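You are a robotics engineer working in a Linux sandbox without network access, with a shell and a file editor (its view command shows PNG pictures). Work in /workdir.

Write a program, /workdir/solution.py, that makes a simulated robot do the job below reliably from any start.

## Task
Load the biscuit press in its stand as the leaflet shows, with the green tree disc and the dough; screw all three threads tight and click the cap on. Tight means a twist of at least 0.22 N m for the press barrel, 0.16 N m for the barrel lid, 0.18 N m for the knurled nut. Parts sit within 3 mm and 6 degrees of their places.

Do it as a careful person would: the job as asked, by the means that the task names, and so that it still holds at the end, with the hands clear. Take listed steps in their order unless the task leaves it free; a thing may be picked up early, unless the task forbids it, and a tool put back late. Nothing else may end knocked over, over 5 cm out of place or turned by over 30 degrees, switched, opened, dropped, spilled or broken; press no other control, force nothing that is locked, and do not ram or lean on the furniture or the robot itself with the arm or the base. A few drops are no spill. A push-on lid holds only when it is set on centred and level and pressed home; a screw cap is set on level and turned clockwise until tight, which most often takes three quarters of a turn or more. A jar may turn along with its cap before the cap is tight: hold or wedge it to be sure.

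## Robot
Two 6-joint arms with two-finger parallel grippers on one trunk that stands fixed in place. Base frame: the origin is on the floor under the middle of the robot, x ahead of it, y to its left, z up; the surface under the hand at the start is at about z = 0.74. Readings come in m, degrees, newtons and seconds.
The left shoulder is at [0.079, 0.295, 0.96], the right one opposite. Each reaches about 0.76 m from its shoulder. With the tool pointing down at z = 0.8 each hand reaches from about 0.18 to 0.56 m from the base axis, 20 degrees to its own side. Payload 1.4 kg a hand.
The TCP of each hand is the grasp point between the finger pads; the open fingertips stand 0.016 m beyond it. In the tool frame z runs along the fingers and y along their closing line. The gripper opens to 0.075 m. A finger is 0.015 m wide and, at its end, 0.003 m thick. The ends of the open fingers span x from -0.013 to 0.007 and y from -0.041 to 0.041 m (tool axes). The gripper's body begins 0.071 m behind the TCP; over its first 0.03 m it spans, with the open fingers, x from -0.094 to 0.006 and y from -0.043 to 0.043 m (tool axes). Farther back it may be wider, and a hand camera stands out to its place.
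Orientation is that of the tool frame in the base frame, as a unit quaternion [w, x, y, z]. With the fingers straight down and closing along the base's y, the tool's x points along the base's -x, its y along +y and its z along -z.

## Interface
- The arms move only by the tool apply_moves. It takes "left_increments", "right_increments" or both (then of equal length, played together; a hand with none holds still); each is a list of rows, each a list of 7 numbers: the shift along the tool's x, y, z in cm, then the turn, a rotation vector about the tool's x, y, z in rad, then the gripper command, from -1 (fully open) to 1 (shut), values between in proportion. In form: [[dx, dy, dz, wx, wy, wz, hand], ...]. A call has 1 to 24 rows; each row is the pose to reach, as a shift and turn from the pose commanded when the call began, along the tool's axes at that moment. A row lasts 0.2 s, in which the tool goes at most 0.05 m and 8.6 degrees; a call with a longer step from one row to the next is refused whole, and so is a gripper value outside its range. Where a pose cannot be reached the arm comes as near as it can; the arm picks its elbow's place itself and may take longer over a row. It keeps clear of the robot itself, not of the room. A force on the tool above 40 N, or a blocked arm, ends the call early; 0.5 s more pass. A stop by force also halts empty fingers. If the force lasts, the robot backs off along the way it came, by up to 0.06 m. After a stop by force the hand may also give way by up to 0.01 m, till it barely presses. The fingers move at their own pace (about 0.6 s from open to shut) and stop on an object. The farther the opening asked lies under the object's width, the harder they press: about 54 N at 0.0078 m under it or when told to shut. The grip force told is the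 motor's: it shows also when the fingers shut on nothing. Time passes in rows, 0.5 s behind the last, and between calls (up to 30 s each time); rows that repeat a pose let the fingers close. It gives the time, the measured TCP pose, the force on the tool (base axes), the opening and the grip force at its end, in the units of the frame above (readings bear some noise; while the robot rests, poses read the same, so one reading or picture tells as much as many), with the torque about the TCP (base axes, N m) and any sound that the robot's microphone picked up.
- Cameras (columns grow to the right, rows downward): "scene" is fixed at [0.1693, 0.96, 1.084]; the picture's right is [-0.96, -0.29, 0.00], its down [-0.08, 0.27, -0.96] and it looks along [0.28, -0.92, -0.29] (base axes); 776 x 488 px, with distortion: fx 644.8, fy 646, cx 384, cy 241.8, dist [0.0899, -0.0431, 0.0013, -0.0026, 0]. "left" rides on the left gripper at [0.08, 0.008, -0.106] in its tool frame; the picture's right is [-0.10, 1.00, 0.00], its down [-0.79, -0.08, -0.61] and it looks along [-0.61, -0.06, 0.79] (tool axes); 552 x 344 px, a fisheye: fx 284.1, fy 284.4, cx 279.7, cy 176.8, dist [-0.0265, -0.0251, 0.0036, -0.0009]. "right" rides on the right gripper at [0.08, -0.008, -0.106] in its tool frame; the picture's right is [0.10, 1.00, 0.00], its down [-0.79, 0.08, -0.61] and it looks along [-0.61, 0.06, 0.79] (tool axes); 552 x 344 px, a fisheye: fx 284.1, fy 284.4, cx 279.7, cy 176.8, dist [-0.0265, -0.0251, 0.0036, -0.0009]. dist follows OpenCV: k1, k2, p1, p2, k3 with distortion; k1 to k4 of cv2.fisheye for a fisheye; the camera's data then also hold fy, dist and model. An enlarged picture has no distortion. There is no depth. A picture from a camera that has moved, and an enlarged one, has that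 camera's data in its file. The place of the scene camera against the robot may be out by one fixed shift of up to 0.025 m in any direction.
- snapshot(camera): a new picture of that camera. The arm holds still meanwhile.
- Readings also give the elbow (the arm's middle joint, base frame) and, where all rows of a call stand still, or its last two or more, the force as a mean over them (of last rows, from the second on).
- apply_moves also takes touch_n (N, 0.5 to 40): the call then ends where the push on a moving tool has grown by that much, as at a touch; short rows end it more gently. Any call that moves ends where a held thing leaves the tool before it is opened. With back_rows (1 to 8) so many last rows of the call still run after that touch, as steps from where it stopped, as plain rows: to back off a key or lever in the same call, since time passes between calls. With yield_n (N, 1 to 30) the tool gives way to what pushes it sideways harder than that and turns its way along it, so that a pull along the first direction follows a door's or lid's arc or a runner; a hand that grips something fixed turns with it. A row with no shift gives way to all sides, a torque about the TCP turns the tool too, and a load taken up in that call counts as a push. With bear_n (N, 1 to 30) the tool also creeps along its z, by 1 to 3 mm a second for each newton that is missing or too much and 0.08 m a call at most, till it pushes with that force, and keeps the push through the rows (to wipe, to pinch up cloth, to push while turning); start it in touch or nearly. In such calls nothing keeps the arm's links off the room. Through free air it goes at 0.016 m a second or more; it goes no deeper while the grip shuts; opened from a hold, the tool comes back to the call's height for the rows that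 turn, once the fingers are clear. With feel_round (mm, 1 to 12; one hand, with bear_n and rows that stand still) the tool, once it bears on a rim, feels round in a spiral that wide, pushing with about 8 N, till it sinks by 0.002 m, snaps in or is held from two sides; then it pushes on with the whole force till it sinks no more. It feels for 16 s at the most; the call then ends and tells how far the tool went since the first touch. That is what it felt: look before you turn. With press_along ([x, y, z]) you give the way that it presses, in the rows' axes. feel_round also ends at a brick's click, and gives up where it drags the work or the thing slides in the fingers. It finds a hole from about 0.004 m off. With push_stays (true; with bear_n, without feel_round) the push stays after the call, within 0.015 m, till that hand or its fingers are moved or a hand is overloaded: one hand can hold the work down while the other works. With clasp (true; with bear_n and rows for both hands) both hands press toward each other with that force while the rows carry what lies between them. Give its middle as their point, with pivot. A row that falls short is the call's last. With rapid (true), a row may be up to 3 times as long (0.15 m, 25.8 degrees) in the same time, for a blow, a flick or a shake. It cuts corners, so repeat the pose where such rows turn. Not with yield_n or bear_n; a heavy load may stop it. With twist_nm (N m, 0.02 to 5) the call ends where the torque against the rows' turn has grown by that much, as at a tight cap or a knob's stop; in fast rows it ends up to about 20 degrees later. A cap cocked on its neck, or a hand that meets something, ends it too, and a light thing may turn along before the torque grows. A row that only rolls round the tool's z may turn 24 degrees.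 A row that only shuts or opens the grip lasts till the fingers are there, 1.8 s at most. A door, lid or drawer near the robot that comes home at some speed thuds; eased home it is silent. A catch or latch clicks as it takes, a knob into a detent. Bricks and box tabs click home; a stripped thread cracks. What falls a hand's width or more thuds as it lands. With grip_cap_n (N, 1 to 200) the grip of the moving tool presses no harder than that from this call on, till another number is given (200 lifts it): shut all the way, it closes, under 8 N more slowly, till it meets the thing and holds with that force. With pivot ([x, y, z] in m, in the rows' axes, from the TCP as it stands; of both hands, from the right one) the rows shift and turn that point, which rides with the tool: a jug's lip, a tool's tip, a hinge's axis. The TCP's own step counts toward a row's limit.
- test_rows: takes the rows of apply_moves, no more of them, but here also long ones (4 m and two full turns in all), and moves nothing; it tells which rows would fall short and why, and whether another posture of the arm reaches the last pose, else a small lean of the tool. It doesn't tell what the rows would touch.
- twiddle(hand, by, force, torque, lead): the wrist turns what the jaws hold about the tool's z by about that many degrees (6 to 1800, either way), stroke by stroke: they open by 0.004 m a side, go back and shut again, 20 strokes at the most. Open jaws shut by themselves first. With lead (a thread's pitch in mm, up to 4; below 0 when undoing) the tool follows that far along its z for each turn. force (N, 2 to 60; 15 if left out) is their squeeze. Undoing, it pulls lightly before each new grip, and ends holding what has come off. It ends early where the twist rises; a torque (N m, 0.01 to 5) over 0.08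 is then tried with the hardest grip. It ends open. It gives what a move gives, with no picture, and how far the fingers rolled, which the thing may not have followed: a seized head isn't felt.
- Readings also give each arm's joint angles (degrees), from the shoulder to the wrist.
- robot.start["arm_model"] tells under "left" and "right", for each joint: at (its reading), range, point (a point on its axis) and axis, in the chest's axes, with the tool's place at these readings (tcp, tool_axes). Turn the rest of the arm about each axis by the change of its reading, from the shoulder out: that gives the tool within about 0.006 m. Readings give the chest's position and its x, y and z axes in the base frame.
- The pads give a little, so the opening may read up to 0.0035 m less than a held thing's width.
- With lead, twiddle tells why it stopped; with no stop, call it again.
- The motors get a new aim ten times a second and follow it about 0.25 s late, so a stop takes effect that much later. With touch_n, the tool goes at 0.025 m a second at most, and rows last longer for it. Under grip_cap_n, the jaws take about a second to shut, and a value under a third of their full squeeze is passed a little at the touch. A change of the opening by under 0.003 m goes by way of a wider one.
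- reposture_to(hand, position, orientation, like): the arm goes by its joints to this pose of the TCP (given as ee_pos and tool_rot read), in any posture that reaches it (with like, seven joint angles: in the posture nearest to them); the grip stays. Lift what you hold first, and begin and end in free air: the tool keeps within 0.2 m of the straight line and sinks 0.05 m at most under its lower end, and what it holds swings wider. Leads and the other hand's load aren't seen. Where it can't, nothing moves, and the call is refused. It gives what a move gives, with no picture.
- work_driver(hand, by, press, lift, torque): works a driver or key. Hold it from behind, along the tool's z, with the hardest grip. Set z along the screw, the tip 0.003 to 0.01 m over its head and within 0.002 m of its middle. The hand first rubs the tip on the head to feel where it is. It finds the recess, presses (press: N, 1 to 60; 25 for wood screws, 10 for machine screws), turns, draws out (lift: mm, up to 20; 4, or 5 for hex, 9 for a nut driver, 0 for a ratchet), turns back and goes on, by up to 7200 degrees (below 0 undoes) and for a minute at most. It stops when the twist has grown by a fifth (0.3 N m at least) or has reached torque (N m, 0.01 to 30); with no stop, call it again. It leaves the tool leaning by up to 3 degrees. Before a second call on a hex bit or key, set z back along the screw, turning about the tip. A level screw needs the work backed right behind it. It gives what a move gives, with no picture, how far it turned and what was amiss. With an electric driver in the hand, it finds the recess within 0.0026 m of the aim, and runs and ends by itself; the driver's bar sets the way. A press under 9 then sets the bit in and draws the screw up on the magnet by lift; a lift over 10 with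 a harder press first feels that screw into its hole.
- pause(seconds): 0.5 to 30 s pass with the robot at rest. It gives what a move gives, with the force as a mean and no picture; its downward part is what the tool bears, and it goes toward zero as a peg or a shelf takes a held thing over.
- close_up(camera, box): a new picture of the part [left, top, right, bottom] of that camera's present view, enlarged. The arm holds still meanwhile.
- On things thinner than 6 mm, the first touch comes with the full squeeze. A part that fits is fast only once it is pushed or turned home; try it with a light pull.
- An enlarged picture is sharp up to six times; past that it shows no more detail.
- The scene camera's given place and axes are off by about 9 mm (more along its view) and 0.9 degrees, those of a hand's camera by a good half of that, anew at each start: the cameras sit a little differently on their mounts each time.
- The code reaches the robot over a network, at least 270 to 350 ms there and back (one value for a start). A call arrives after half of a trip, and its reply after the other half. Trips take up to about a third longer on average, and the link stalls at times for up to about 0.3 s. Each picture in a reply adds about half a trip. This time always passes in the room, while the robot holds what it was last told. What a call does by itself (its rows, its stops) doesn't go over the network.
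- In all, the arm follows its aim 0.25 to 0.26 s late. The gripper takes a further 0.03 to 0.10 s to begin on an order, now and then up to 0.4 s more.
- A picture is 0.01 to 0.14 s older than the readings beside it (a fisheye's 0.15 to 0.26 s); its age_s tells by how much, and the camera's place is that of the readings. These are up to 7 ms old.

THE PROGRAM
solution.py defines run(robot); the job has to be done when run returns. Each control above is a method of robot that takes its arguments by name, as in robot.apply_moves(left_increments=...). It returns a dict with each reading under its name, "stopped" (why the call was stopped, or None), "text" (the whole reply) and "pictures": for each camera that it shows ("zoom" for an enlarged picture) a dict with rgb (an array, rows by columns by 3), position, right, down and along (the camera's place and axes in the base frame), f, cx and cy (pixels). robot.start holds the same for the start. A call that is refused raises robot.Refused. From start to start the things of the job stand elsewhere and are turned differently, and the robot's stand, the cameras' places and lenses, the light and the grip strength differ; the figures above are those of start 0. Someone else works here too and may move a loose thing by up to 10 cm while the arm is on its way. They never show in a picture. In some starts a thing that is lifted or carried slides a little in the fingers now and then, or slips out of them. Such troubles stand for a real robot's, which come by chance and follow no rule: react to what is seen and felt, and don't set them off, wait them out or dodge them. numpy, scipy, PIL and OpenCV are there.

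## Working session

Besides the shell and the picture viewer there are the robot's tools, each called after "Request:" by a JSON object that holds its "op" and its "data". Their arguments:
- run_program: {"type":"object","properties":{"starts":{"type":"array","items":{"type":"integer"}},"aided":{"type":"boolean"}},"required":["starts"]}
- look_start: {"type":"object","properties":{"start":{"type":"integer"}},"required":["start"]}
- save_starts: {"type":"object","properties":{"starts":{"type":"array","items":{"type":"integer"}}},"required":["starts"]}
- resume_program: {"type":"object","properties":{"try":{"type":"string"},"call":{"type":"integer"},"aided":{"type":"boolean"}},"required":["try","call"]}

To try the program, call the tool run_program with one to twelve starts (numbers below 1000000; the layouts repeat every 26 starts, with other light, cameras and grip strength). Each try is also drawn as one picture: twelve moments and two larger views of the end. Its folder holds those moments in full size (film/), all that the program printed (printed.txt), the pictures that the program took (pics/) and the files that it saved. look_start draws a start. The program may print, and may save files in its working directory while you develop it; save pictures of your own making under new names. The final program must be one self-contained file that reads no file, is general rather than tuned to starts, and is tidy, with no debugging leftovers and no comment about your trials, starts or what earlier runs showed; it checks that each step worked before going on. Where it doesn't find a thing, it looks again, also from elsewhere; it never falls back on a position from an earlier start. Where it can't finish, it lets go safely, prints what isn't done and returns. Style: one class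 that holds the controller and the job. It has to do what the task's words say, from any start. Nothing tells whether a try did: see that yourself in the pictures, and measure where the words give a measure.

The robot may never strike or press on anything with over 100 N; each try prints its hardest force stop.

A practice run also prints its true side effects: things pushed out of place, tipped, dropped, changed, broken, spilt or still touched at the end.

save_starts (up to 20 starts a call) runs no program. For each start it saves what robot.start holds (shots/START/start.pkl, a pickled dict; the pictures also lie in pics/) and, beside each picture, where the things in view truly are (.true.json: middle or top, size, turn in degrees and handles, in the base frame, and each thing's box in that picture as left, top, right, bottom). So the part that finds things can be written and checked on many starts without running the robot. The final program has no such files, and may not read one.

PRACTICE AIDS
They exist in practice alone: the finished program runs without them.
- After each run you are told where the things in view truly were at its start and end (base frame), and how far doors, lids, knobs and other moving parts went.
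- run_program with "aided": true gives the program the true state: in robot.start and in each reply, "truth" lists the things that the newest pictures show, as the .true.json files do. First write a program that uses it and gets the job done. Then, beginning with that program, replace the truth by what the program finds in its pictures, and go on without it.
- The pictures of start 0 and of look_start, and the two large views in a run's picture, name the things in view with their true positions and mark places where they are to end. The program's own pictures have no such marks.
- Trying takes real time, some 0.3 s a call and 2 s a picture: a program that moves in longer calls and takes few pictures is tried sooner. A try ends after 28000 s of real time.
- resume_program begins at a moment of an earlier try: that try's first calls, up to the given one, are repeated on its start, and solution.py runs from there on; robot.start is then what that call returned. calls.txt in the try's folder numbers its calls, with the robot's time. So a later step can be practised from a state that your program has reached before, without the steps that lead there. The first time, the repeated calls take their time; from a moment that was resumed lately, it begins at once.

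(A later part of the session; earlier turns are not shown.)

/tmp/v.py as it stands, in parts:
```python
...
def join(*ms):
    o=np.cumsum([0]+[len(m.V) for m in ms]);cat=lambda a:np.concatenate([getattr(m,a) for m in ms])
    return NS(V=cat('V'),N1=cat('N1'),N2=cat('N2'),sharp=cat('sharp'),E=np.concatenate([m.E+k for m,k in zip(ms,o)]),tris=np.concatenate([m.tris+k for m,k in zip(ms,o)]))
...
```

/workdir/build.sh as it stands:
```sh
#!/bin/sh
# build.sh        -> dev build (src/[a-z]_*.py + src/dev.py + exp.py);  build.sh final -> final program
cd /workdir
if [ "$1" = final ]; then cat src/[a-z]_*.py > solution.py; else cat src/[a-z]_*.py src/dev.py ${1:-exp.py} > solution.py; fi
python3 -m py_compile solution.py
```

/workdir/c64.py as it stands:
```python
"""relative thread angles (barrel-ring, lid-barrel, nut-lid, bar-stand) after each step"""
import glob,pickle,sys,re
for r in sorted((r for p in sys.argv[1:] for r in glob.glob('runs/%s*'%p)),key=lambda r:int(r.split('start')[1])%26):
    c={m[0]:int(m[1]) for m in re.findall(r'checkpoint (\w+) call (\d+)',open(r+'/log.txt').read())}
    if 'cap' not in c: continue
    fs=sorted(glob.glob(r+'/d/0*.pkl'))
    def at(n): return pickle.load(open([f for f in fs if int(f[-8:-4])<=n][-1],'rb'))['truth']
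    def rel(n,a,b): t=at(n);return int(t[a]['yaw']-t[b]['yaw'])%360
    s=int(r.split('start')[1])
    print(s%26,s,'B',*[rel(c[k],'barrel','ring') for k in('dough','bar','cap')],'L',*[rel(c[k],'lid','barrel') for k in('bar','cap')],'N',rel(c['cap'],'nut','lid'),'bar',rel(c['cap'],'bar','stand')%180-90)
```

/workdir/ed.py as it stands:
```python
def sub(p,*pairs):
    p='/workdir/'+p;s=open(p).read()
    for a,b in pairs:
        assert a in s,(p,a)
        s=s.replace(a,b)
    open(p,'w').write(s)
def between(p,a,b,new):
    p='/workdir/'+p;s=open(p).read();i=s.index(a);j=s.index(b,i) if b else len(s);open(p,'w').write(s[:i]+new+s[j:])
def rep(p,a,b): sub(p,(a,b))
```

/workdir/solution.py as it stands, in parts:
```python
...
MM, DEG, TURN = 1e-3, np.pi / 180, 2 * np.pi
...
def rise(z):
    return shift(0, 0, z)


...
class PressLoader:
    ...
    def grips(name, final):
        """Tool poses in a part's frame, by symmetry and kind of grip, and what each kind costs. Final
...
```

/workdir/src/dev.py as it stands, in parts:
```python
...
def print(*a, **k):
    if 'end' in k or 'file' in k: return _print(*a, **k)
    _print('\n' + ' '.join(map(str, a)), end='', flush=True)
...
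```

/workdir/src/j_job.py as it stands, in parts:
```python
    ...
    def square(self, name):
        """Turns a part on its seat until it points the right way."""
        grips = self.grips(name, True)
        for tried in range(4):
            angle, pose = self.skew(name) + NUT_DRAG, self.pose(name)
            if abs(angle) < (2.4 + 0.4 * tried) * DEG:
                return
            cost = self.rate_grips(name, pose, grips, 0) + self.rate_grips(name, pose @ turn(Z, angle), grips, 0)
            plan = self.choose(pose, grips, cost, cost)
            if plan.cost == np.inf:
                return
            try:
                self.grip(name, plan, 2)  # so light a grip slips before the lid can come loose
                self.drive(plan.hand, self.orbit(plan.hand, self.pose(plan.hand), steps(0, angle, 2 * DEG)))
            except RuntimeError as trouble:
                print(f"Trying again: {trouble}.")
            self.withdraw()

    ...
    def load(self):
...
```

```bash
cd /workdir; export OMP_NUM_THREADS=1 OPENBLAS_NUM_THREADS=1; python3 c64.py 059; grep -H "Not done\|Trying again\|XX [rg]\|cannot be seen\|felt to be" runs/059*/log.txt | cut -c6-
```

```text
4 446 B 148 146 145 L 330 330 N 217 bar 0
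4 472 B 147 146 145 L 324 325 N 230 bar 0
4 420 B 148 146 145 L 324 324 N 232 bar -1
12 428 B 188 186 185 L 205 206 N 177 bar -1
12 402 B 307 306 305 L 205 206 N 177 bar -2
14 404 B 358 355 354 L 23 23 N 55 bar 1
16 406 B 213 211 210 L 233 234 N 254 bar 2
21 411 B 50 48 48 L 336 336 N 261 bar 1
24 388 B 114 113 113 L 79 79 N 209 bar -2
25 415 B 272 271 271 L 252 251 N 117 bar 0
25 311 B 327 324 324 L 198 197 N 112 bar -2
25 441 B 272 270 270 L 251 250 N 147 bar 1
059_start311/log.txt:Trying again: the barrel is not where it was.
059_start388/log.txt:Trying again: the bar slipped out of the fingers.
059_start388/log.txt:XX grip wrong s2.9 s2.8 s2.2 s2.4
059_start388/log.txt:XX regrip missed nut 0.0363 pad 130.6
059_start388/log.txt:Trying again: the fingers missed the bar.
059_start388/log.txt:XX regrip missed nut 0.0358 pad 134.7
059_start388/log.txt:Trying again: the fingers missed the bar.
059_start388/log.txt:Trying again: the fingers missed the bar.
059_start402/log.txt:XX grip wrong s2.0 s5.8 s2.9 s0.9
059_start402/log.txt:XX regrip missed nut 0.0365 pad 133.8
059_start402/log.txt:Trying again: the fingers missed the bar.
059_start402/log.txt:Trying again: the cap is not where it was.
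059_start404/log.txt:XX grip wrong
059_start404/log.txt:XX regrip missed nut 0.0362 pad 132.9
059_start406/log.txt:XX grip wrong
059_start406/log.txt:XX regrip missed nut 0.0364 pad 133.5
059_start411/log.txt:Trying again: the ring is not where it was.
059_start415/log.txt:Trying again: the dough is not where it was.
059_start420/log.txt:XX grip wrong
059_start420/log.txt:XX regrip missed nut 0.0367 pad 133.1
059_start428/log.txt:Trying again: the ring is not where it was.
059_start428/log.txt:XX grip wrong s4.3 s0.9
059_start428/log.txt:XX regrip missed nut 0.0361 pad 134.0
059_start446/log.txt:XX grip wrong s4.4 s3.9 s3.8 s3.1
059_start446/log.txt:XX regrip missed nut 0.0366 pad 133.1
059_start472/log.txt:XX grip wrong
059_start472/log.txt:XX regrip missed nut 0.0365 pad 132.5
```

```bash
cd /workdir; grep -n "fingers missed the bar" -B8 -A5 runs/059_start388/log.txt runs/059_start402/log.txt -h | cut -c1-220; cat src/h_moving.py
```

```text
342-XX regrip missed nut 0.0363 pad 130.6
343-   #705r stand 0.72/0/0.4
344-   #709l stand 0.89/0/0.6 ring 0.45/0/0.3 barrel 0.65/1/2.2 dough 0.77/0/0.4 plunger 0.48/0/0.4 lid 0.45/0/0.5 nut 0.74/0/0.5
345-   #710r stand 0.74/0/0.5 ring 0.39/0/0.3 barrel 0.67/0/1.6 dough 0.65/2/1.7 plunger 0.71/0/0.1 lid 0.52/0/0.3 nut 0.75/1/1.3 bar 0.50/1/1.0 bar 0.73/3/0.8
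346->> bar foot [  0.3   0.1 118.3] lean 2.4 yaw 110.5 stand [635.   26.8] 33.6 TRUE [  0.    0.  118.5] -35.0 0 [0.634, 0.028] 34.0
347-XX skew -20.5 [34.0, 144.0, -137.0, -35.0, 102.0]
348-   #713l bar 0.67/1/0.5
349-   #716l bar 0.65/1/0.9 s4.3 s2.6 s2.5
350:Trying again: the fingers missed the bar.
351-   #725l stand 0.89/0/0.9 barrel 0.73/1/0.5 dough 0.81/0/0.2 plunger 0.60/0/0.4 lid 0.46/1/1.2 nut 0.71/1/0.5
352-   #726r stand 0.57/2/1.2 ring 0.38/1/1.5 barrel 0.76/0/1.1 dough 0.76/1/0.6 plunger 0.83/1/3.6 lid 0.67/0/0.3 nut 0.55/1/2.7 bar 0.75/1/0.7 bar 0.62/3/3.2
353->> bar foot [  0.2   0.1 118.3] lean 1.1 yaw 111.5 stand [635.   27.2] 33.6 TRUE [  0.    0.  118.5] -34.0 0 [0.634, 0.028] 34.0
354-XX skew -21.5 [34.0, 145.0, -137.0, -34.0, 102.0]
355-   #728l bar 0.77/1/0.6
--
368-   #763l bar 0.62/0/0.4
369-   #766l bar 0.63/0/0.4 s2.8
370-   #774l stand 0.87/1/0.9 barrel 0.64/0/0.8 dough 0.64/3/0.5 plunger 0.69/3/1.1 lid 0.65/1/0.7 nut 0.71/0/0.6
371-   #775r stand 0.63/2/1.8 ring 0.34/1/1.9 barrel 0.72/0/0.4 dough 0.71/1/1.8 plunger 0.83/0/2.2 lid 0.68/0/0.6 nut 0.59/1/2.1 bar 0.68/1/0.5 bar 0.67/3/3.4
372->> bar foot [  0.4   0.1 118.1] lean 1.1 yaw 96.8 stand [634.9  27.6] 33.7 TRUE [ -1.    0.  118.5] -49.0 0 [0.634, 0.028] 34.0
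373-XX skew -6.8 [34.0, 147.0, -135.0, -49.0, 104.0]
374-   #777l bar 0.71/0/0.5
375-   #780l bar 0.69/1/0.6 s2.5
376:Trying again: the fingers missed the bar.
377-   #787l stand 0.83/0/0.4 barrel 0.62/0/1.0 dough 0.63/4/0.5 plunger 0.57/3/0.8 lid 0.67/1/0.7 nut 0.72/0/0.2
378-   #788r stand 0.47/2/1.0 MISS-ring 0.23/0/0.6 barrel 0.37/0/0.3 MISS-dough 0.08/1/1.2 MISS-plunger 0.31/0/1.9 lid 0.36/0/1.2 MISS-nut 0.19/0/0.1 bar 0.71/1/0.6 bar 0.67/4/4.5
379->> bar foot [  0.4  -0.6 117.9] lean 1.3 yaw 96.9 stand [634.8  27.7] 33.7 TRUE [ -1.    0.  118.5] -49.0 0 [0.634, 0.028] 34.0
380-XX skew -6.9 [34.0, 147.0, -135.0, -49.0, 104.0]
381-   #790l bar 0.72/1/0.8
382-   #793l bar 0.69/1/1.1 s1.9
383:Trying again: the fingers missed the bar.
384-   #800l stand 0.81/1/1.1 MISS-ring 0.08/0/0.3 barrel 0.70/0/0.1 dough 0.76/5/0.5 plunger 0.60/1/0.5 lid 0.61/0/0.4 nut 0.78/0/0.2
385-   #801r stand 0.49/1/0.6 MISS-ring 0.27/0/0.5 barrel 0.41/0/0.7 MISS-dough 0.06/0/0.7 plunger 0.40/0/0.2 MISS-lid 0.31/0/0.8 MISS-nut 0.19/0/0.9 bar 0.70/1/0.8 bar 0.72/3/4.1
386->> bar foot [  0.5  -0.4 117.6] lean 1.7 yaw 98.0 stand [634.9  27.7] 33.7 TRUE [ -1.    0.  118.5] -48.0 0 [0.634, 0.028] 34.0
387-XX skew -8.0 [34.0, 147.0, -134.0, -48.0, 104.0]
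388-   #803l bar 0.66/1/1.3
--
340-XX regrip missed nut 0.0365 pad 133.8
341-   #676l stand 0.85/1/0.9 MISS-nut 0.18/0/0.2
342-   #680l stand 0.84/1/0.5 ring 0.36/0/0.1 barrel 0.58/0/0.4 dough 0.62/1/0.5 plunger 0.64/1/0.3 lid 0.67/0/0.3 nut 0.73/1/2.4
343-   #681r MISS-stand 0.04/0/0.1 MISS-ring 0.15/0/0.8 MISS-barrel 0.01/0/0.3 MISS-dough 0.27/0/0.3 plunger 0.36/1/1.3 MISS-lid 0.08/0/0.2 MISS-nut 0.21/0/0.2 bar 0.74/1/2.2 MISS-bar 0.12/0/0.6
344->> bar foot [ -0.5  -0.1 118. ] lean 0.4 yaw 79.0 stand [527.   46.8] 34.7 TRUE [  0.    0.  118.5] -67.0 0 [0.527, 0.047] 35.0
345-XX skew 11.0 [35.0, 98.0, -56.0, -67.0, -145.0]
346-   #685l bar 0.71/1/0.6
347-   #688l bar 0.60/1/0.5 s2.2
348:Trying again: the fingers missed the bar.
349-   #695l stand 0.91/0/0.7 barrel 0.70/0/0.2 dough 0.74/1/0.2 plunger 0.85/1/0.8 lid 0.62/0/0.3 nut 0.79/0/0.3
350-   #696r stand 0.50/0/0.8 ring 0.38/0/0.4 MISS-barrel 0.24/0/1.0 dough 0.61/2/0.3 plunger 0.67/0/0.1 lid 0.35/1/1.4 MISS-nut 0.32/0/0.5 bar 0.72/1/1.2 MISS-bar 0.15/1/1.2
351->> bar foot [  0.6  -0.1 118. ] lean 0.8 yaw 78.6 stand [527.   46.8] 34.7 TRUE [  1.    0.  118.5] -67.0 0 [0.527, 0.047] 35.0
352-XX skew 11.4 [35.0, 99.0, -56.0, -67.0, -145.0]
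353-   #698l bar 0.59/2/1.1
    # --------------------------------------------------------------------------------- moving

    def send(self, hand, aims, **options):
        """Sends the tool through these commanded poses; false if the call was stopped on the way."""
        arm, poses = self.arms[hand], []
        for start, end in zip([arm.command, *aims], aims):
            poses += straight(start, end, 0.045, 8.4 * DEG)
        for first in range(0, len(poses), 24):
            batch = np.array(poses[first:first + 24])
            moves = inv(arm.command) @ batch
            rows = np.c_[100 * moves[:, :3, 3], as_step(moves)[:, 3:], [arm.jaw] * len(batch)]
            self.take_in(self.robot.apply_moves(**{hand + "_increments": rows.round(6).tolist()}, **options))
            self.loosen((hand, "play"), PLAY * np.array([1.2, 0.3, 0.3, 0.3, 1, 1]))
            arm.command = batch[-1]
            stopped = self.reply["stopped"] or "out of reach" in self.reply["text"]
            for side in HANDS if stopped else ():
                self.arms[side].command = self.read_tool(side)
            for name in self.held(hand):
                if self.opening(hand) < 3 * MM or "left the tool" in self.reply["text"]:
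                    self.forget(name)
                    raise RuntimeError(f"the {name} slipped out of the fingers")
            if stopped:
                return False
        return True

    def set_jaws(self, hand, opening, squeeze=200):
        self.arms[hand].jaw = float(np.clip(1 - 2 * opening / FULL_OPENING, -1, 1))
        self.send(hand, [self.arms[hand].command], grip_cap_n=squeeze)

    def drive(self, hand, path, trust=0, push=0, leads=None, **options):
        """Follows a row of joint readings, each joint led by as much as its friction holds it back.
        In free air a share (trust) of the miss at the end is made up for in the moves that follow."""
        arm = self.arms[hand]
        friction = FRICTION + FRICTION_BY_LOAD * np.abs(joint_loads(hand, path, ARM_WEIGHTS))
        if leads is None:
            lead, leads = (solve_joints(hand, arm.command) - arm.joints) / friction[0], []
            for step in np.diff(np.r_[[arm.joints], path], axis=0):
                lead = np.clip(lead + step / (0.05 * DEG), -1, 1)
                leads.append(lead)
        strain = joint_loads(hand, path, [(6, PAD, 1)]) * np.reshape(push, (-1, 1)) / STIFFNESS
        done = self.send(hand, frames(hand, path + friction * leads + strain)[6], **options)
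        if done and np.ptp(path[-8:, 0]) > BACKLASH:
            arm.joints[0] = solve_joints(hand, self.read_tool(hand))[0] - BACKLASH * leads[-1][0]
        miss = as_step(inv(frames(hand, path[-1])[6]) @ frames(hand, arm.joints)[6])
        if done and norm(miss[:3]) < 0.02:
            arm.command = arm.command @ as_pose(miss * np.repeat([trust, min(trust, 0.3)], 3))
        return done

    def glide(self, hand, goal, pace=0.012, **options):
        """Moves the tool straight to a true pose, or as far as it reaches, by about so much each row.
        A stretched arm goes more slowly."""
        elbow = min(self.arms[hand].joints[2], self.joints_for(hand, goal)[2])
        pace = min(pace, np.interp(elbow, [STRETCHED, 65 * DEG], [3 * MM, pace]))
        poses = np.array(straight(self.pose(hand), goal, pace, 5 * pace))
        path = np.r_[[self.arms[hand].joints], self.joints_for(hand, poses)]
        return self.drive(hand, eased(path[path[:, 2] >= min(path[0, 2], 24 * DEG)]), **options)

    def off(self, name, goal, upward=0.55):
        """How far a thing is from a pose, with this weight on its height."""
        return norm((goal - self.pose(name))[:3, 3] * [1, 1, upward])

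    def settle(self, hand, name, goal, within=1.1 * MM, upward=0.55):
        """Lowers the free tool until it, or the thing that it holds, rests at a true pose; false if something
        holds it up. As every joint comes from the same side each time, its friction acts alike and is made up for."""
        arm, tool, heights = self.arms[hand], goal @ inv(self.pose(name)) @ self.pose(hand), []
        high, low = self.joints_for(hand, rise(np.array([6 * MM, 0])) @ tool)
        shares, trusts = np.array([0.5, 1, 1, 0.85, 0.65, 0.45, 0.28, 0.14, 0.05, 0])[:, None], (0.9, 0.6, 0.5, 0.5)
        path = low + shares * np.copysign(np.maximum(np.abs(high - low), 0.2 * DEG), high - low)
        for trust in trusts:
            if self.off(name, goal, upward) < within:
                return True
            path[0] = (arm.joints + path[1]) / 2
            self.drive(hand, path, trust, leads=(2 * shares - 1) * np.sign(high - low))
            heights.append((self.pose(name) - goal)[Z, 3])
        if min(heights) < 1.5 * MM:
            return True
        arm.command = rise(-np.dot(trusts, heights)) @ arm.command
        return False

    def held(self, hand):
        return [name for name in self.things if self.parent[name] == hand]

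    def solids(self, ignore=()):
        known = [name for name in self.things if name not in ignore]
        return [(self.pose(name), solid) for name in known for solid in SOLIDS[name]] + ROBOT_BODY

    def obstacles(self, hand, ignore=(), margin=0):
        """The solids in a hand's way: the things, and the other arm with a margin round it."""
        other = arm_solids(self.true_frames(OTHER[hand], self.arms[OTHER[hand]].joints), self.opening(OTHER[hand]))
        other = [(pose, solid + margin * np.array([1, 1, -1, 1, 1])) for pose, solid in other]
        return self.solids([*ignore, *self.held(hand)]) + other

    def gaps(self, hand, joints, opening=FULL_OPENING, solids=None):
        """For each posture, the gaps that the arm and its load leave to the table and the obstacles."""
        balls = hand_balls(opening)
        # The robot keeps its gripper, where it reads it to be, some way off its own body.
        margins = 0.014 * (balls[:, X] < 0.02)
        spare = clearance(carried(frames(hand, joints)[6], balls), balls[:, 3] + margins, ROBOT_BODY)
        if solids is None:
            # A part that has not been found could stand anywhere.
            solids = self.obstacles(hand) + [(rise(TABLE), post(2000, 0, 135))] * bool(self.missing())
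            for name in self.held(hand):
                points = apply(self.value[name], MESHES[name].edges[::14, 0])
                balls = np.r_[balls, np.c_[points, np.zeros(len(points))]]
        return np.c_[arm_gaps(self.true_frames(hand, joints), balls, solids), spare[:, 1:].min(1)]

    def route(self, hand, stops):
        """Rows of joint readings through some postures, each row short enough for the arm."""
        path = [stops[0]]
        for start, end in zip(stops, stops[1:]):
            tools = frames(hand, np.linspace(start, end, 9))[6]
            rates = 8 * as_step(inv(tools[:-1]) @ tools[1:])
            rows = max(norm(rates[:, :3], axis=1).max() / 0.03, norm(rates[:, 3:], axis=1).max() / (5.8 * DEG),
                       abs(end[1] - start[1]) / (2.5 * DEG) * (max(start[1], end[1]) > 58 * DEG))
            path += list(np.linspace(start, end, int(rows) + 2)[1:])

    def travel(self, hand, goal):
        """Goes through free air to a posture; false if there is no way."""
        start = self.arms[hand].joints
        up, back = np.array([0, -1, 0, 1, 0, 0]) * DEG, np.array([0, -2, 1.3, 0.7, 0, 0]) * DEG
        detours = [[]] + [vias for lift in (6 * up, 6 * back, 14 * up, 14 * back, 26 * up)
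                          for vias in ([start + lift], [goal + lift], [start + lift, goal + lift])]
        detours += [[np.r_[start[0], PARKED[1:]], np.r_[goal[0], PARKED[1:]]]]
        detours += [[(start + goal) / 2 + 12 * back + self.random.normal(0, 20 * DEG, 6)] for _ in range(30)]
        opening, best = self.opening(hand), (np.inf, None)
        ends = self.gaps(hand, np.array([start, goal]), opening)
        for tried, vias in enumerate(detours):
            path = self.route(hand, [start, *(np.clip(via, *JOINT_LIMITS) for via in vias), goal])
            fine = np.linspace(path[:-1], path[1:], 2, endpoint=False, axis=1).reshape(-1, 6)
            gained = np.arange(len(fine))[:, None] * 1.5 * MM
            wanted = np.minimum(np.minimum(ends[0] + gained, ends[1] + gained[::-1]) - 3 * MM, 0.03)
            gaps = self.gaps(hand, fine, opening)
            lack = max((wanted - gaps).max(), 0)
            if (gaps > np.minimum(wanted - 3 * MM, 5 * MM)).all() and lack < best[0]:
                best = lack, path
            if best[0] <= tried * 0.5 * MM:
                break
        return best[1] is not None and self.drive(hand, eased(best[1]), 0.3)

    def go(self, hand, tool):
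        joints = self.joints_for(hand, tool)
        if joint_room(joints) < 0 or not self.travel(hand, joints):
            raise RuntimeError(f"the {hand} hand found no free way")

    def park(self, hand):
        if np.abs(self.arms[hand].joints - PARKED).max() > 3 * DEG:
            self.travel(hand, PARKED)
```

```bash
cd /workdir; python3 - <<'EOF'
import pickle,glob
for r in sorted(glob.glob('runs/05[4789]_start*/rows.pkl')):
    rows=pickle.load(open(r,'rb'))
    out=[]
    for i,x in enumerate(rows):
        if x['o'].get('grip_cap_n')==2:
            h=x['hand']; out.append('#%d %.1f>%.1f>%.1f f%.1f t%.1f'%(x['n'],rows[i-1]['reply'][h+'_grip_width']*1e3,x['reply'][h+'_grip_width']*1e3,rows[i+1]['reply'][h+'_grip_width']*1e3,x['reply'][h+'_grip_force'],x['reply']['time']-rows[i-1]['reply']['time']))
    if out: print(r[5:17],' | '.join(out))
EOF
grep -n "bar" src/e_state.py
```

```text
054_start302 #574 59.8>37.3>37.3 f5.4 t3.1
054_start304 #489 60.0>36.5>36.5 f6.8 t3.3
054_start316 #620 60.0>36.8>37.3 f9.0 t2.3
054_start324 #692 60.1>37.0>37.0 f4.6 t2.7
054_start342 #661 59.8>37.4>37.4 f2.9 t2.9
054_start350 #685 60.1>37.6>37.6 f3.0 t3.0
057_start321 #503 59.4>37.2>37.3 f5.5 t3.1
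057_start333 #539 59.9>37.1>37.1 f6.4 t3.2
057_start336 #555 59.6>37.5>37.5 f2.2 t2.7 | #569 60.2>37.3>37.3 f2.7 t2.8
057_start337 #604 59.8>36.9>36.9 f5.9 t3.2
057_start363 #500 60.2>37.2>37.2 f4.1 t2.7
057_start368 #652 59.9>37.1>37.1 f5.8 t3.4
057_start376 #701 60.2>37.7>37.7 f2.6 t2.9
057_start420 #486 60.2>36.6>36.7 f5.5 t3.6 | #631 59.7>37.3>37.3 f6.4 t3.2
058_start402 #741 59.9>37.3>37.3 f6.2 t3.2
058_start406 #576 60.0>37.0>37.0 f6.3 t3.1
058_start446 #651 59.9>37.1>37.1 f6.4 t3.2
058_start472 #630 60.2>37.4>37.4 f5.8 t3.1
059_start388 #721 60.0>44.9>62.5 f4.6 t5.9 | #737 59.8>37.3>37.3 f5.7 t3.2 | #769 59.7>37.2>37.2 f3.9 t2.7 | #783 60.3>54.1>72.0 f5.2 t2.2 | #796 59.8>44.8>62.4 f2.3 t5.8 | #810 60.2>37.3>37.3 f5.3 t3.2
059_start402 #657 60.1>37.6>37.6 f4.2 t2.7 | #691 60.0>44.9>62.3 f1.8 t5.9 | #704 59.6>37.1>37.1 f6.3 t3.1
059_start406 #581 60.2>37.2>37.2 f5.9 t2.7
059_start411 #635 59.9>37.2>37.2 f6.1 t3.2
059_start415 #497 60.0>37.1>37.1 f6.0 t3.4
059_start420 #602 59.9>37.0>37.0 f4.7 t2.6 | #631 60.1>37.2>37.2 f6.5 t2.6
059_start428 #637 60.5>36.9>36.9 f6.4 t2.4 | #674 59.9>37.2>37.2 f6.6 t3.2
059_start441 #614 59.9>36.6>36.6 f6.1 t2.6
059_start446 #620 60.0>37.2>37.2 f5.8 t2.6 | #675 60.1>37.2>37.2 f6.0 t2.4
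059_start472 #630 59.9>37.9>37.9 f2.0 t2.7
28:    "barrel": part(45, 42, (50, 58, 42, 66, 34), [("ring", 32, 30.7)], 23.2, lead=3),
29:    "dough": part(34, 52, (45, 55, 35, 65, 25, 75, 15), [("barrel", 114, 70)], 23),
30:    "plunger": part(10, 67, (55, 65, 45, 75, 35), [("barrel", 113, 89)], 88),
31:    "lid": part(17.6, 18.5, (52, 56, 48), [("plunger", 223, 124), ("barrel", 113, 110.8)], 103.3, lead=3),
32:    "bar": part(37.8, 2.5, (48, 51, 44), [("plunger", 223, 149), ("lid", 139, 121)], 118.3, period=180, yaw=90),
38:TURNING_GRIPS = {"ring": (56, 6.5, -6.5), "barrel": (45, 42, 72), "plunger": (10, 67, 112), "lid": (54.7, 3, -21),
41:HALFWAY = {"ring": (90, 90), "barrel": (90, 90), "dough": (90, 90), "plunger": (96.6, 96.6), "lid": (36, 0),
44:DRAG_POINTS = {"ring": (10, 0), "disc": (6, 0), "bar": (8, 0), "nut": (11, 0), "cap": (28, 17)}
45:# A disc that falls off the middle jams aslant in the ring or stays on top of it; the bar may get turned.
49:    "bar": rise(PARTS["bar"].seat) @ turn(Z, np.arange(0, 180, 5) * DEG),
53:NUT_DRAG = 1.3 * DEG  # how far the nut takes the bar along as it comes tight
62:        self.bare, self.likely = np.zeros(CELLS.shape[:2], bool), np.ones(CELLS.shape[:2], bool)
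```

```bash
cd /workdir; grep -n "def grip_pose" -A12 src/*.py | cut -c1-170; cat > p.py <<'EOF'
from ed import rep
f='src/j_job.py'
rep(f,'''        grips = self.grips(name, True)
        for tried in range(4):
            angle, pose''','''        grips = self.grips(name, True)
        grips.poses = rise(1.3 * MM) @ grips.poses  # clear of the seat
        for tried in range(5):
            angle, pose''')
EOF
python3 p.py; export OMP_NUM_THREADS=1 OPENBLAS_NUM_THREADS=1; ./build.sh; python3 smoke.py 049_start220 nut 4 | tail -2; echo; ./build.sh final; awk 'length>120' solution.py; python3 -m pyflakes solution.py 2>&1 | head; wc solution.py; sed -n 1,255p solution.py
```

```text
src/a_geometry.py:173:def grip_pose(azimuth, pitch, height):
src/a_geometry.py-174-    """The tool in a part's frame: pads on the part's axis, fingers pitched from upright, tips this high."""
src/a_geometry.py-175-    height = height + 5.6 * MM * np.abs(np.sin(pitch)) + 6.5 * MM * np.cos(pitch)
src/a_geometry.py-176-    return rise(height) @ turn(Z, azimuth) @ turn(Y, np.pi - pitch) @ inv(PAD)
src/a_geometry.py-177-
src/a_geometry.py-178-
src/a_geometry.py-179-def touch_poses(pitches, rolls):
src/a_geometry.py-180-    """Poses of the tool, at these pitches and rolls in degrees, that have its shut fingertips at the origin."""
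src/a_geometry.py-181-    azimuth, pitch, roll = np.radians(grid(range(0, 360, 10), pitches, rolls))
src/a_geometry.py-182-    return turn(Z, azimuth) @ turn(Y, np.pi - pitch) @ turn(Z, roll) @ rise(-FINGER[-1, 0] * MM)
src/a_geometry.py-183-
src/a_geometry.py-184-
src/a_geometry.py-185-def backed_off(tool, share=1):
>> cap foot [  0.   0. 211.] lean 0.0 yaw 0.0 stand [524.4  45.3] 35.2 TRUE [-121. -199.    0.] -76.0 0 [0.527, 0.047] 35.0
Not done: the bar is clamped askew.
python3.13: No module named pyflakes
  1998  13213 107561 solution.py
"""Loads the biscuit press: ring, tree disc, barrel, dough, plunger, lid, finger bar, nut and cap.

Every part has a small mesh whose edges are fitted to close-ups from the hand cameras. One Kalman
filter turns these fits into the places of the parts and the errors of both arms. One hand works
while the other watches from the side. Lengths are in metres unless said otherwise, angles in
radians, and poses are 4 x 4 matrices (or stacks of them).
"""
from copy import deepcopy
from itertools import cycle, product
from types import SimpleNamespace as Record

import cv2
import numpy as np
from numpy.linalg import inv, norm
from scipy.spatial.transform import Rotation

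MM, DEG, TURN = 1e-3, np.pi / 180, 2 * np.pi
X, Y, Z = range(3)
HANDS = ("left", "right")
OTHER = {"left": "right", "right": "left"}
SIDE = {"left": -1, "right": 1}
TABLE = 0.74


# ------------------------------------------------------------------------------------------ poses

def shift(x, y, z):
    offset = np.stack(np.broadcast_arrays(x, y, z), -1)
    pose = np.tile(np.eye(4), offset.shape[:-1] + (1, 1))
    pose[..., :3, 3] = offset
    return pose


def rise(z):
    return shift(0, 0, z)


def turn(axis, angle):
    pose = np.tile(np.eye(4), np.shape(angle) + (1, 1))
    i, j = (axis + 1) % 3, (axis + 2) % 3
    pose[..., i, i] = pose[..., j, j] = np.cos(angle)
    pose[..., j, i], pose[..., i, j] = np.sin(angle), -np.sin(angle)
    return pose


def as_pose(step):
    """The pose that a screw motion leads to, given as a shift and a rotation vector."""
    way, spin = np.array(step, float).reshape(2, 3)
    pose = shift(*way + np.cross(spin, way / 2 + np.cross(spin, way) / 6))
    pose[:3, :3] = cv2.Rodrigues(spin)[0]
    return pose


def as_step(pose):
    """The screw motion that leads to a pose."""
    place, spin = pose[..., :3, 3], Rotation.from_matrix(pose[..., :3, :3]).as_rotvec()
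    return np.concatenate([place - np.cross(spin, place / 2 - np.cross(spin, place) / 12), spin], -1)


def straight(start, end, pace, turn_pace):
    """Poses that lead from one pose to another in even steps of at most these sizes."""
    step = as_step(inv(start) @ end)
    count = int(max(norm(step[:3]) / pace, norm(step[3:]) / turn_pace)) + 1
    return [start @ as_pose(step * k / count) for k in range(1, count)] + [end]


def apply(pose, points):
    return np.asarray(points) @ pose[:3, :3].T + pose[:3, 3]


def adjoint(pose):
    """Maps a small step in a pose's own axes to the same motion about the origin."""
    out = np.kron(np.eye(2), pose[:3, :3])
    out[:3, 3:] = np.cross(pose[:3, 3], pose[:3, :3].T).T
    return out


def wrap(angle, period=TURN):
    return (angle + period / 2) % period - period / 2


def heading(vector):
    return np.arctan2(vector[..., Y], vector[..., X])


def lean(pose):
    return np.arccos(np.clip(pose[..., Z, Z], -1, 1))


def steps(start, end, pace):
    return np.linspace(start, end, int(abs(end - start) / pace) + 2)[1:]


def eased(path):
    """A row of points, without its first, in steps that begin and end gently."""
    count = len(path) + 1
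    marks = np.cumsum(np.minimum(np.minimum(np.arange(1, count + 1) / 2, np.arange(count, 0, -1) / 4), 1))
    return np.array([np.interp(marks, np.linspace(0, marks[-1], len(path)), column) for column in path.T]).T


def grid(*axes):
    return [values.ravel() for values in np.meshgrid(*axes, indexing="ij")]


# ------------------------------------------------------------------------------------------- arms

JOINT_AXES = (Z, Y, Y, Y, X, Z)
JOINT_ZEROS = np.array([0, 0, 0, 0, 90, 0]) * DEG
JOINT_LIMITS = np.array([[-100, -85, 20, -88, 8, -118], [125, 118, 172, 88, 172, 118]]) * DEG
LINKS = np.array([[20, 0, 0], [0, 0, 264], [-60, 0, 245], [0, 0, 74.1], [0, 0, 0], [44, 0, 166.2]]) * MM
STRETCHED = 38 * DEG  # with its elbow straighter than this the arm sways and holds its height poorly
PARKED = np.array([-15, -30, 115, 55, 90, 0]) * DEG
ARM_WEIGHTS = [(2, rise(0), 11.8), (3, rise(0), 7.8), (4, rise(0), 4.9), (6, shift(-0.044, 0, -0.1), 9.8)]
FULL_OPENING = 0.075
PAD = shift(0.5 * MM, 0, 9 * MM)
# Sections of a finger in mm: z, back edge, inner face and outer face. Its front is flat.
FINGER = np.array([[-62, -94, 3.9, 24.6], [-50.4, -64.5, 3.2, 23.7], [-11.7, -29.8, 0.83, 7.54],
                   [1.7, -17.7, 0, 5.13], [15.5, -5.25, 0, 2.64]])
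FINGER_FRONT = 6.1


def shoulder(hand):
    return np.array([0.06, -0.3 * SIDE[hand], 0.96])


def joint_signs(hand):
    return np.array([SIDE[hand], 1, 1, 1, SIDE[hand], SIDE[hand]])


def frames(hand, joints, flaws=None):
    """The frames of the six joints and of the tool; flaws are small errors ahead of each joint."""
    angles = (joints - JOINT_ZEROS) * joint_signs(hand)
    chain = [shift(*shoulder(hand))]
    for i, axis in enumerate(JOINT_AXES):
        if flaws is not None:
            chain[i] = chain[i] @ flaws[i]
        chain.append(chain[i] @ turn(axis, angles[..., i]) @ shift(*LINKS[i]))
    return chain


def solve_joints(hand, tool):
    """Inverse kinematics. A pose out of reach gives a stretched elbow, which is past its limit."""
    wrist = (tool @ np.append(-LINKS[5], 1))[..., :3] - shoulder(hand)
    swing = heading(wrist)
    local = turn(Z, -swing) @ tool
    pitch = np.arctan2(local[..., X, Z], local[..., Z, Z])
    out = norm(wrist[..., :2], axis=-1) - LINKS[0, X] - LINKS[3, Z] * np.sin(pitch)
    up = wrist[..., Z] - LINKS[3, Z] * np.cos(pitch)
    upper, fore = norm(LINKS[1:3], axis=1)
    bend = np.arccos(np.clip((out ** 2 + up ** 2 - upper ** 2 - fore ** 2) / (2 * upper * fore), -1, 1))
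    lift = np.arctan2(out, up) - np.arctan2(fore * np.sin(bend), upper + fore * np.cos(bend))
    elbow = bend - np.arctan2(LINKS[2, X], LINKS[2, Z])
    angles = [swing, lift, elbow, wrap(pitch - lift - elbow), -np.arcsin(np.clip(local[..., Y, Z], -1, 1)),
              np.arctan2(local[..., Y, X], local[..., Y, Y])]
    return np.stack(angles, -1) * joint_signs(hand) + JOINT_ZEROS


def joint_room(joints):
    """How far the nearest joint is from its limit."""
    return np.minimum(joints - JOINT_LIMITS[0], JOINT_LIMITS[1] - joints).min(-1)


def joint_loads(hand, joints, weights):
    """The torque on each joint from weights, each given as (frame, place in that frame, newtons)."""
    chain, loads = frames(hand, joints), np.zeros(np.shape(joints))
    for (i, axis), (link, place, weight) in product(enumerate(JOINT_AXES), weights):
        if link > i:
            moment = np.cross((chain[link] @ place - chain[i])[..., :3, 3], [0, 0, -weight])
            loads[..., i] += (moment * chain[i][..., :3, axis]).sum(-1)
    return loads * joint_signs(hand)


def grip_pose(azimuth, pitch, height):
    """The tool in a part's frame: pads on the part's axis, fingers pitched from upright, tips this high."""
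    height = height + 5.6 * MM * np.abs(np.sin(pitch)) + 6.5 * MM * np.cos(pitch)
    return rise(height) @ turn(Z, azimuth) @ turn(Y, np.pi - pitch) @ inv(PAD)


def touch_poses(pitches, rolls):
    """Poses of the tool, at these pitches and rolls in degrees, that have its shut fingertips at the origin."""
    azimuth, pitch, roll = np.radians(grid(range(0, 360, 10), pitches, rolls))
    return turn(Z, azimuth) @ turn(Y, np.pi - pitch) @ turn(Z, roll) @ rise(-FINGER[-1, 0] * MM)


def backed_off(tool, share=1):
    """The pose from which a grip is approached, and to which the hand withdraws."""
    return rise(0.035 * share) @ tool @ rise(-0.035 * share)


def hand_balls(opening):
    """Balls (x, y, z, radius) that cover the gripper and its camera, in the tool's frame."""
    balls = []
    for z in (14, 8, 0, -10, -22, -35, -48, -60):
        back, inner, outer = (np.interp(z, FINGER[:, 0], FINGER[:, k]) for k in (1, 2, 3))
        radius = (outer - inner) / 2
        for x, side in product(np.linspace(back + radius, FINGER_FRONT - radius, 2 if z > 5 else 4), (-1, 1)):
            balls.append([x, side * (opening / MM / 2 + inner + radius), z, radius])
    balls += [[x, y, -72, 8] for x, y in product(range(-86, 0, 14), (-10, 0, 10))]
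    balls += [[x, y, -86, 20] for x, y in product((-74, -44, -14), (-32, 0, 32))]
    balls += [[-44, 0, z, 40] for z in (-115, -145, -175)]
    balls += [[15, 0, -119, 14], [50, 0, -119, 16]]
    balls += [[89 - 3 * ahead, y, -118 + 4 * ahead, 14] for ahead, y in product((-1, 1), (-10, 10))]
    return np.array(balls) * MM


def carried(frame, balls):
    return balls[:, :3] @ np.swapaxes(frame[..., :3, :3], -1, -2) + frame[..., None, :3, 3]


def arm_gaps(chain, tool_balls, solids):
    """The gaps from an arm with these frames to the table, to each solid and to its own upper arm."""
    forearm = np.array([[0, 0, z, 38] for z in range(-200, 1, 40)]) * MM
    wrist = np.array([[-35, 0, -37, 36], [-45, 0, 0, 40]]) * MM
    centres = [carried(chain[3], forearm), carried(chain[4], wrist), carried(chain[6], tool_balls)]
    room = clearance(np.concatenate(centres, -2), np.r_[forearm, wrist, tool_balls][:, 3], solids)
    own = clearance(carried(inv(chain[2]) @ chain[6], tool_balls), tool_balls[:, 3], [(np.eye(4), post(50, -300, 40))])
    return np.concatenate([room, own[..., 1:]], -1)


def arm_solids(chain, opening):
    """Roomy solids round an arm that stands still."""
    return [(chain[2], post(60, -300, 55)), (chain[3], post(55, -290, 50)),
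            (chain[4] @ shift(-0.025, 0, 0), block(70, 50, -80, 45, 40)),
            (chain[6] @ shift(-0.044, 0, 0), block(60, 72, -170, -40, 20)),
            (chain[6] @ shift(-0.02, 0, 0), block(32, opening / MM / 2 + 22, -40, 20, 10)),
            (chain[6] @ shift(0.055, 0, 0), block(62, 30, -145, -92, 10))]


# ----------------------------------------------------------------------------------------- solids

def block(half_x, half_y, bottom, top, corner=1):
    """An upright block with rounded corners, given in mm."""
    return np.array([half_x, half_y, bottom, top, corner]) * MM


def post(radius, bottom, top):
    return block(radius, radius, bottom, top, radius)


def clearance(centres, radii, solids):
    """For each set of balls, its gap to the table and to each of the placed solids."""
    gaps = [(centres[..., Z] - TABLE - radii).min(-1)]
    points = centres.reshape(-1, 3).T.astype(np.float32)
    for pose, solid in solids:
        half_x, half_y, bottom, top, corner = solid.tolist()
        into = inv(pose).astype(np.float32)
        x, y, z = into[:3, :3] @ points + into[:3, 3:]
        x, y = np.abs(x) - half_x + corner, np.abs(y) - half_y + corner
        side = np.sqrt(np.maximum(x, 0) ** 2 + np.maximum(y, 0) ** 2) + np.minimum(np.maximum(x, y), 0) - corner
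        up = np.abs(z - (bottom + top) / 2) - (top - bottom) / 2
        away = np.sqrt(np.maximum(side, 0) ** 2 + np.maximum(up, 0) ** 2) + np.minimum(np.maximum(side, up), 0)
        gaps.append((away.reshape(centres.shape[:-1]) - radii).min(-1))
    return np.stack(gaps, -1)
```

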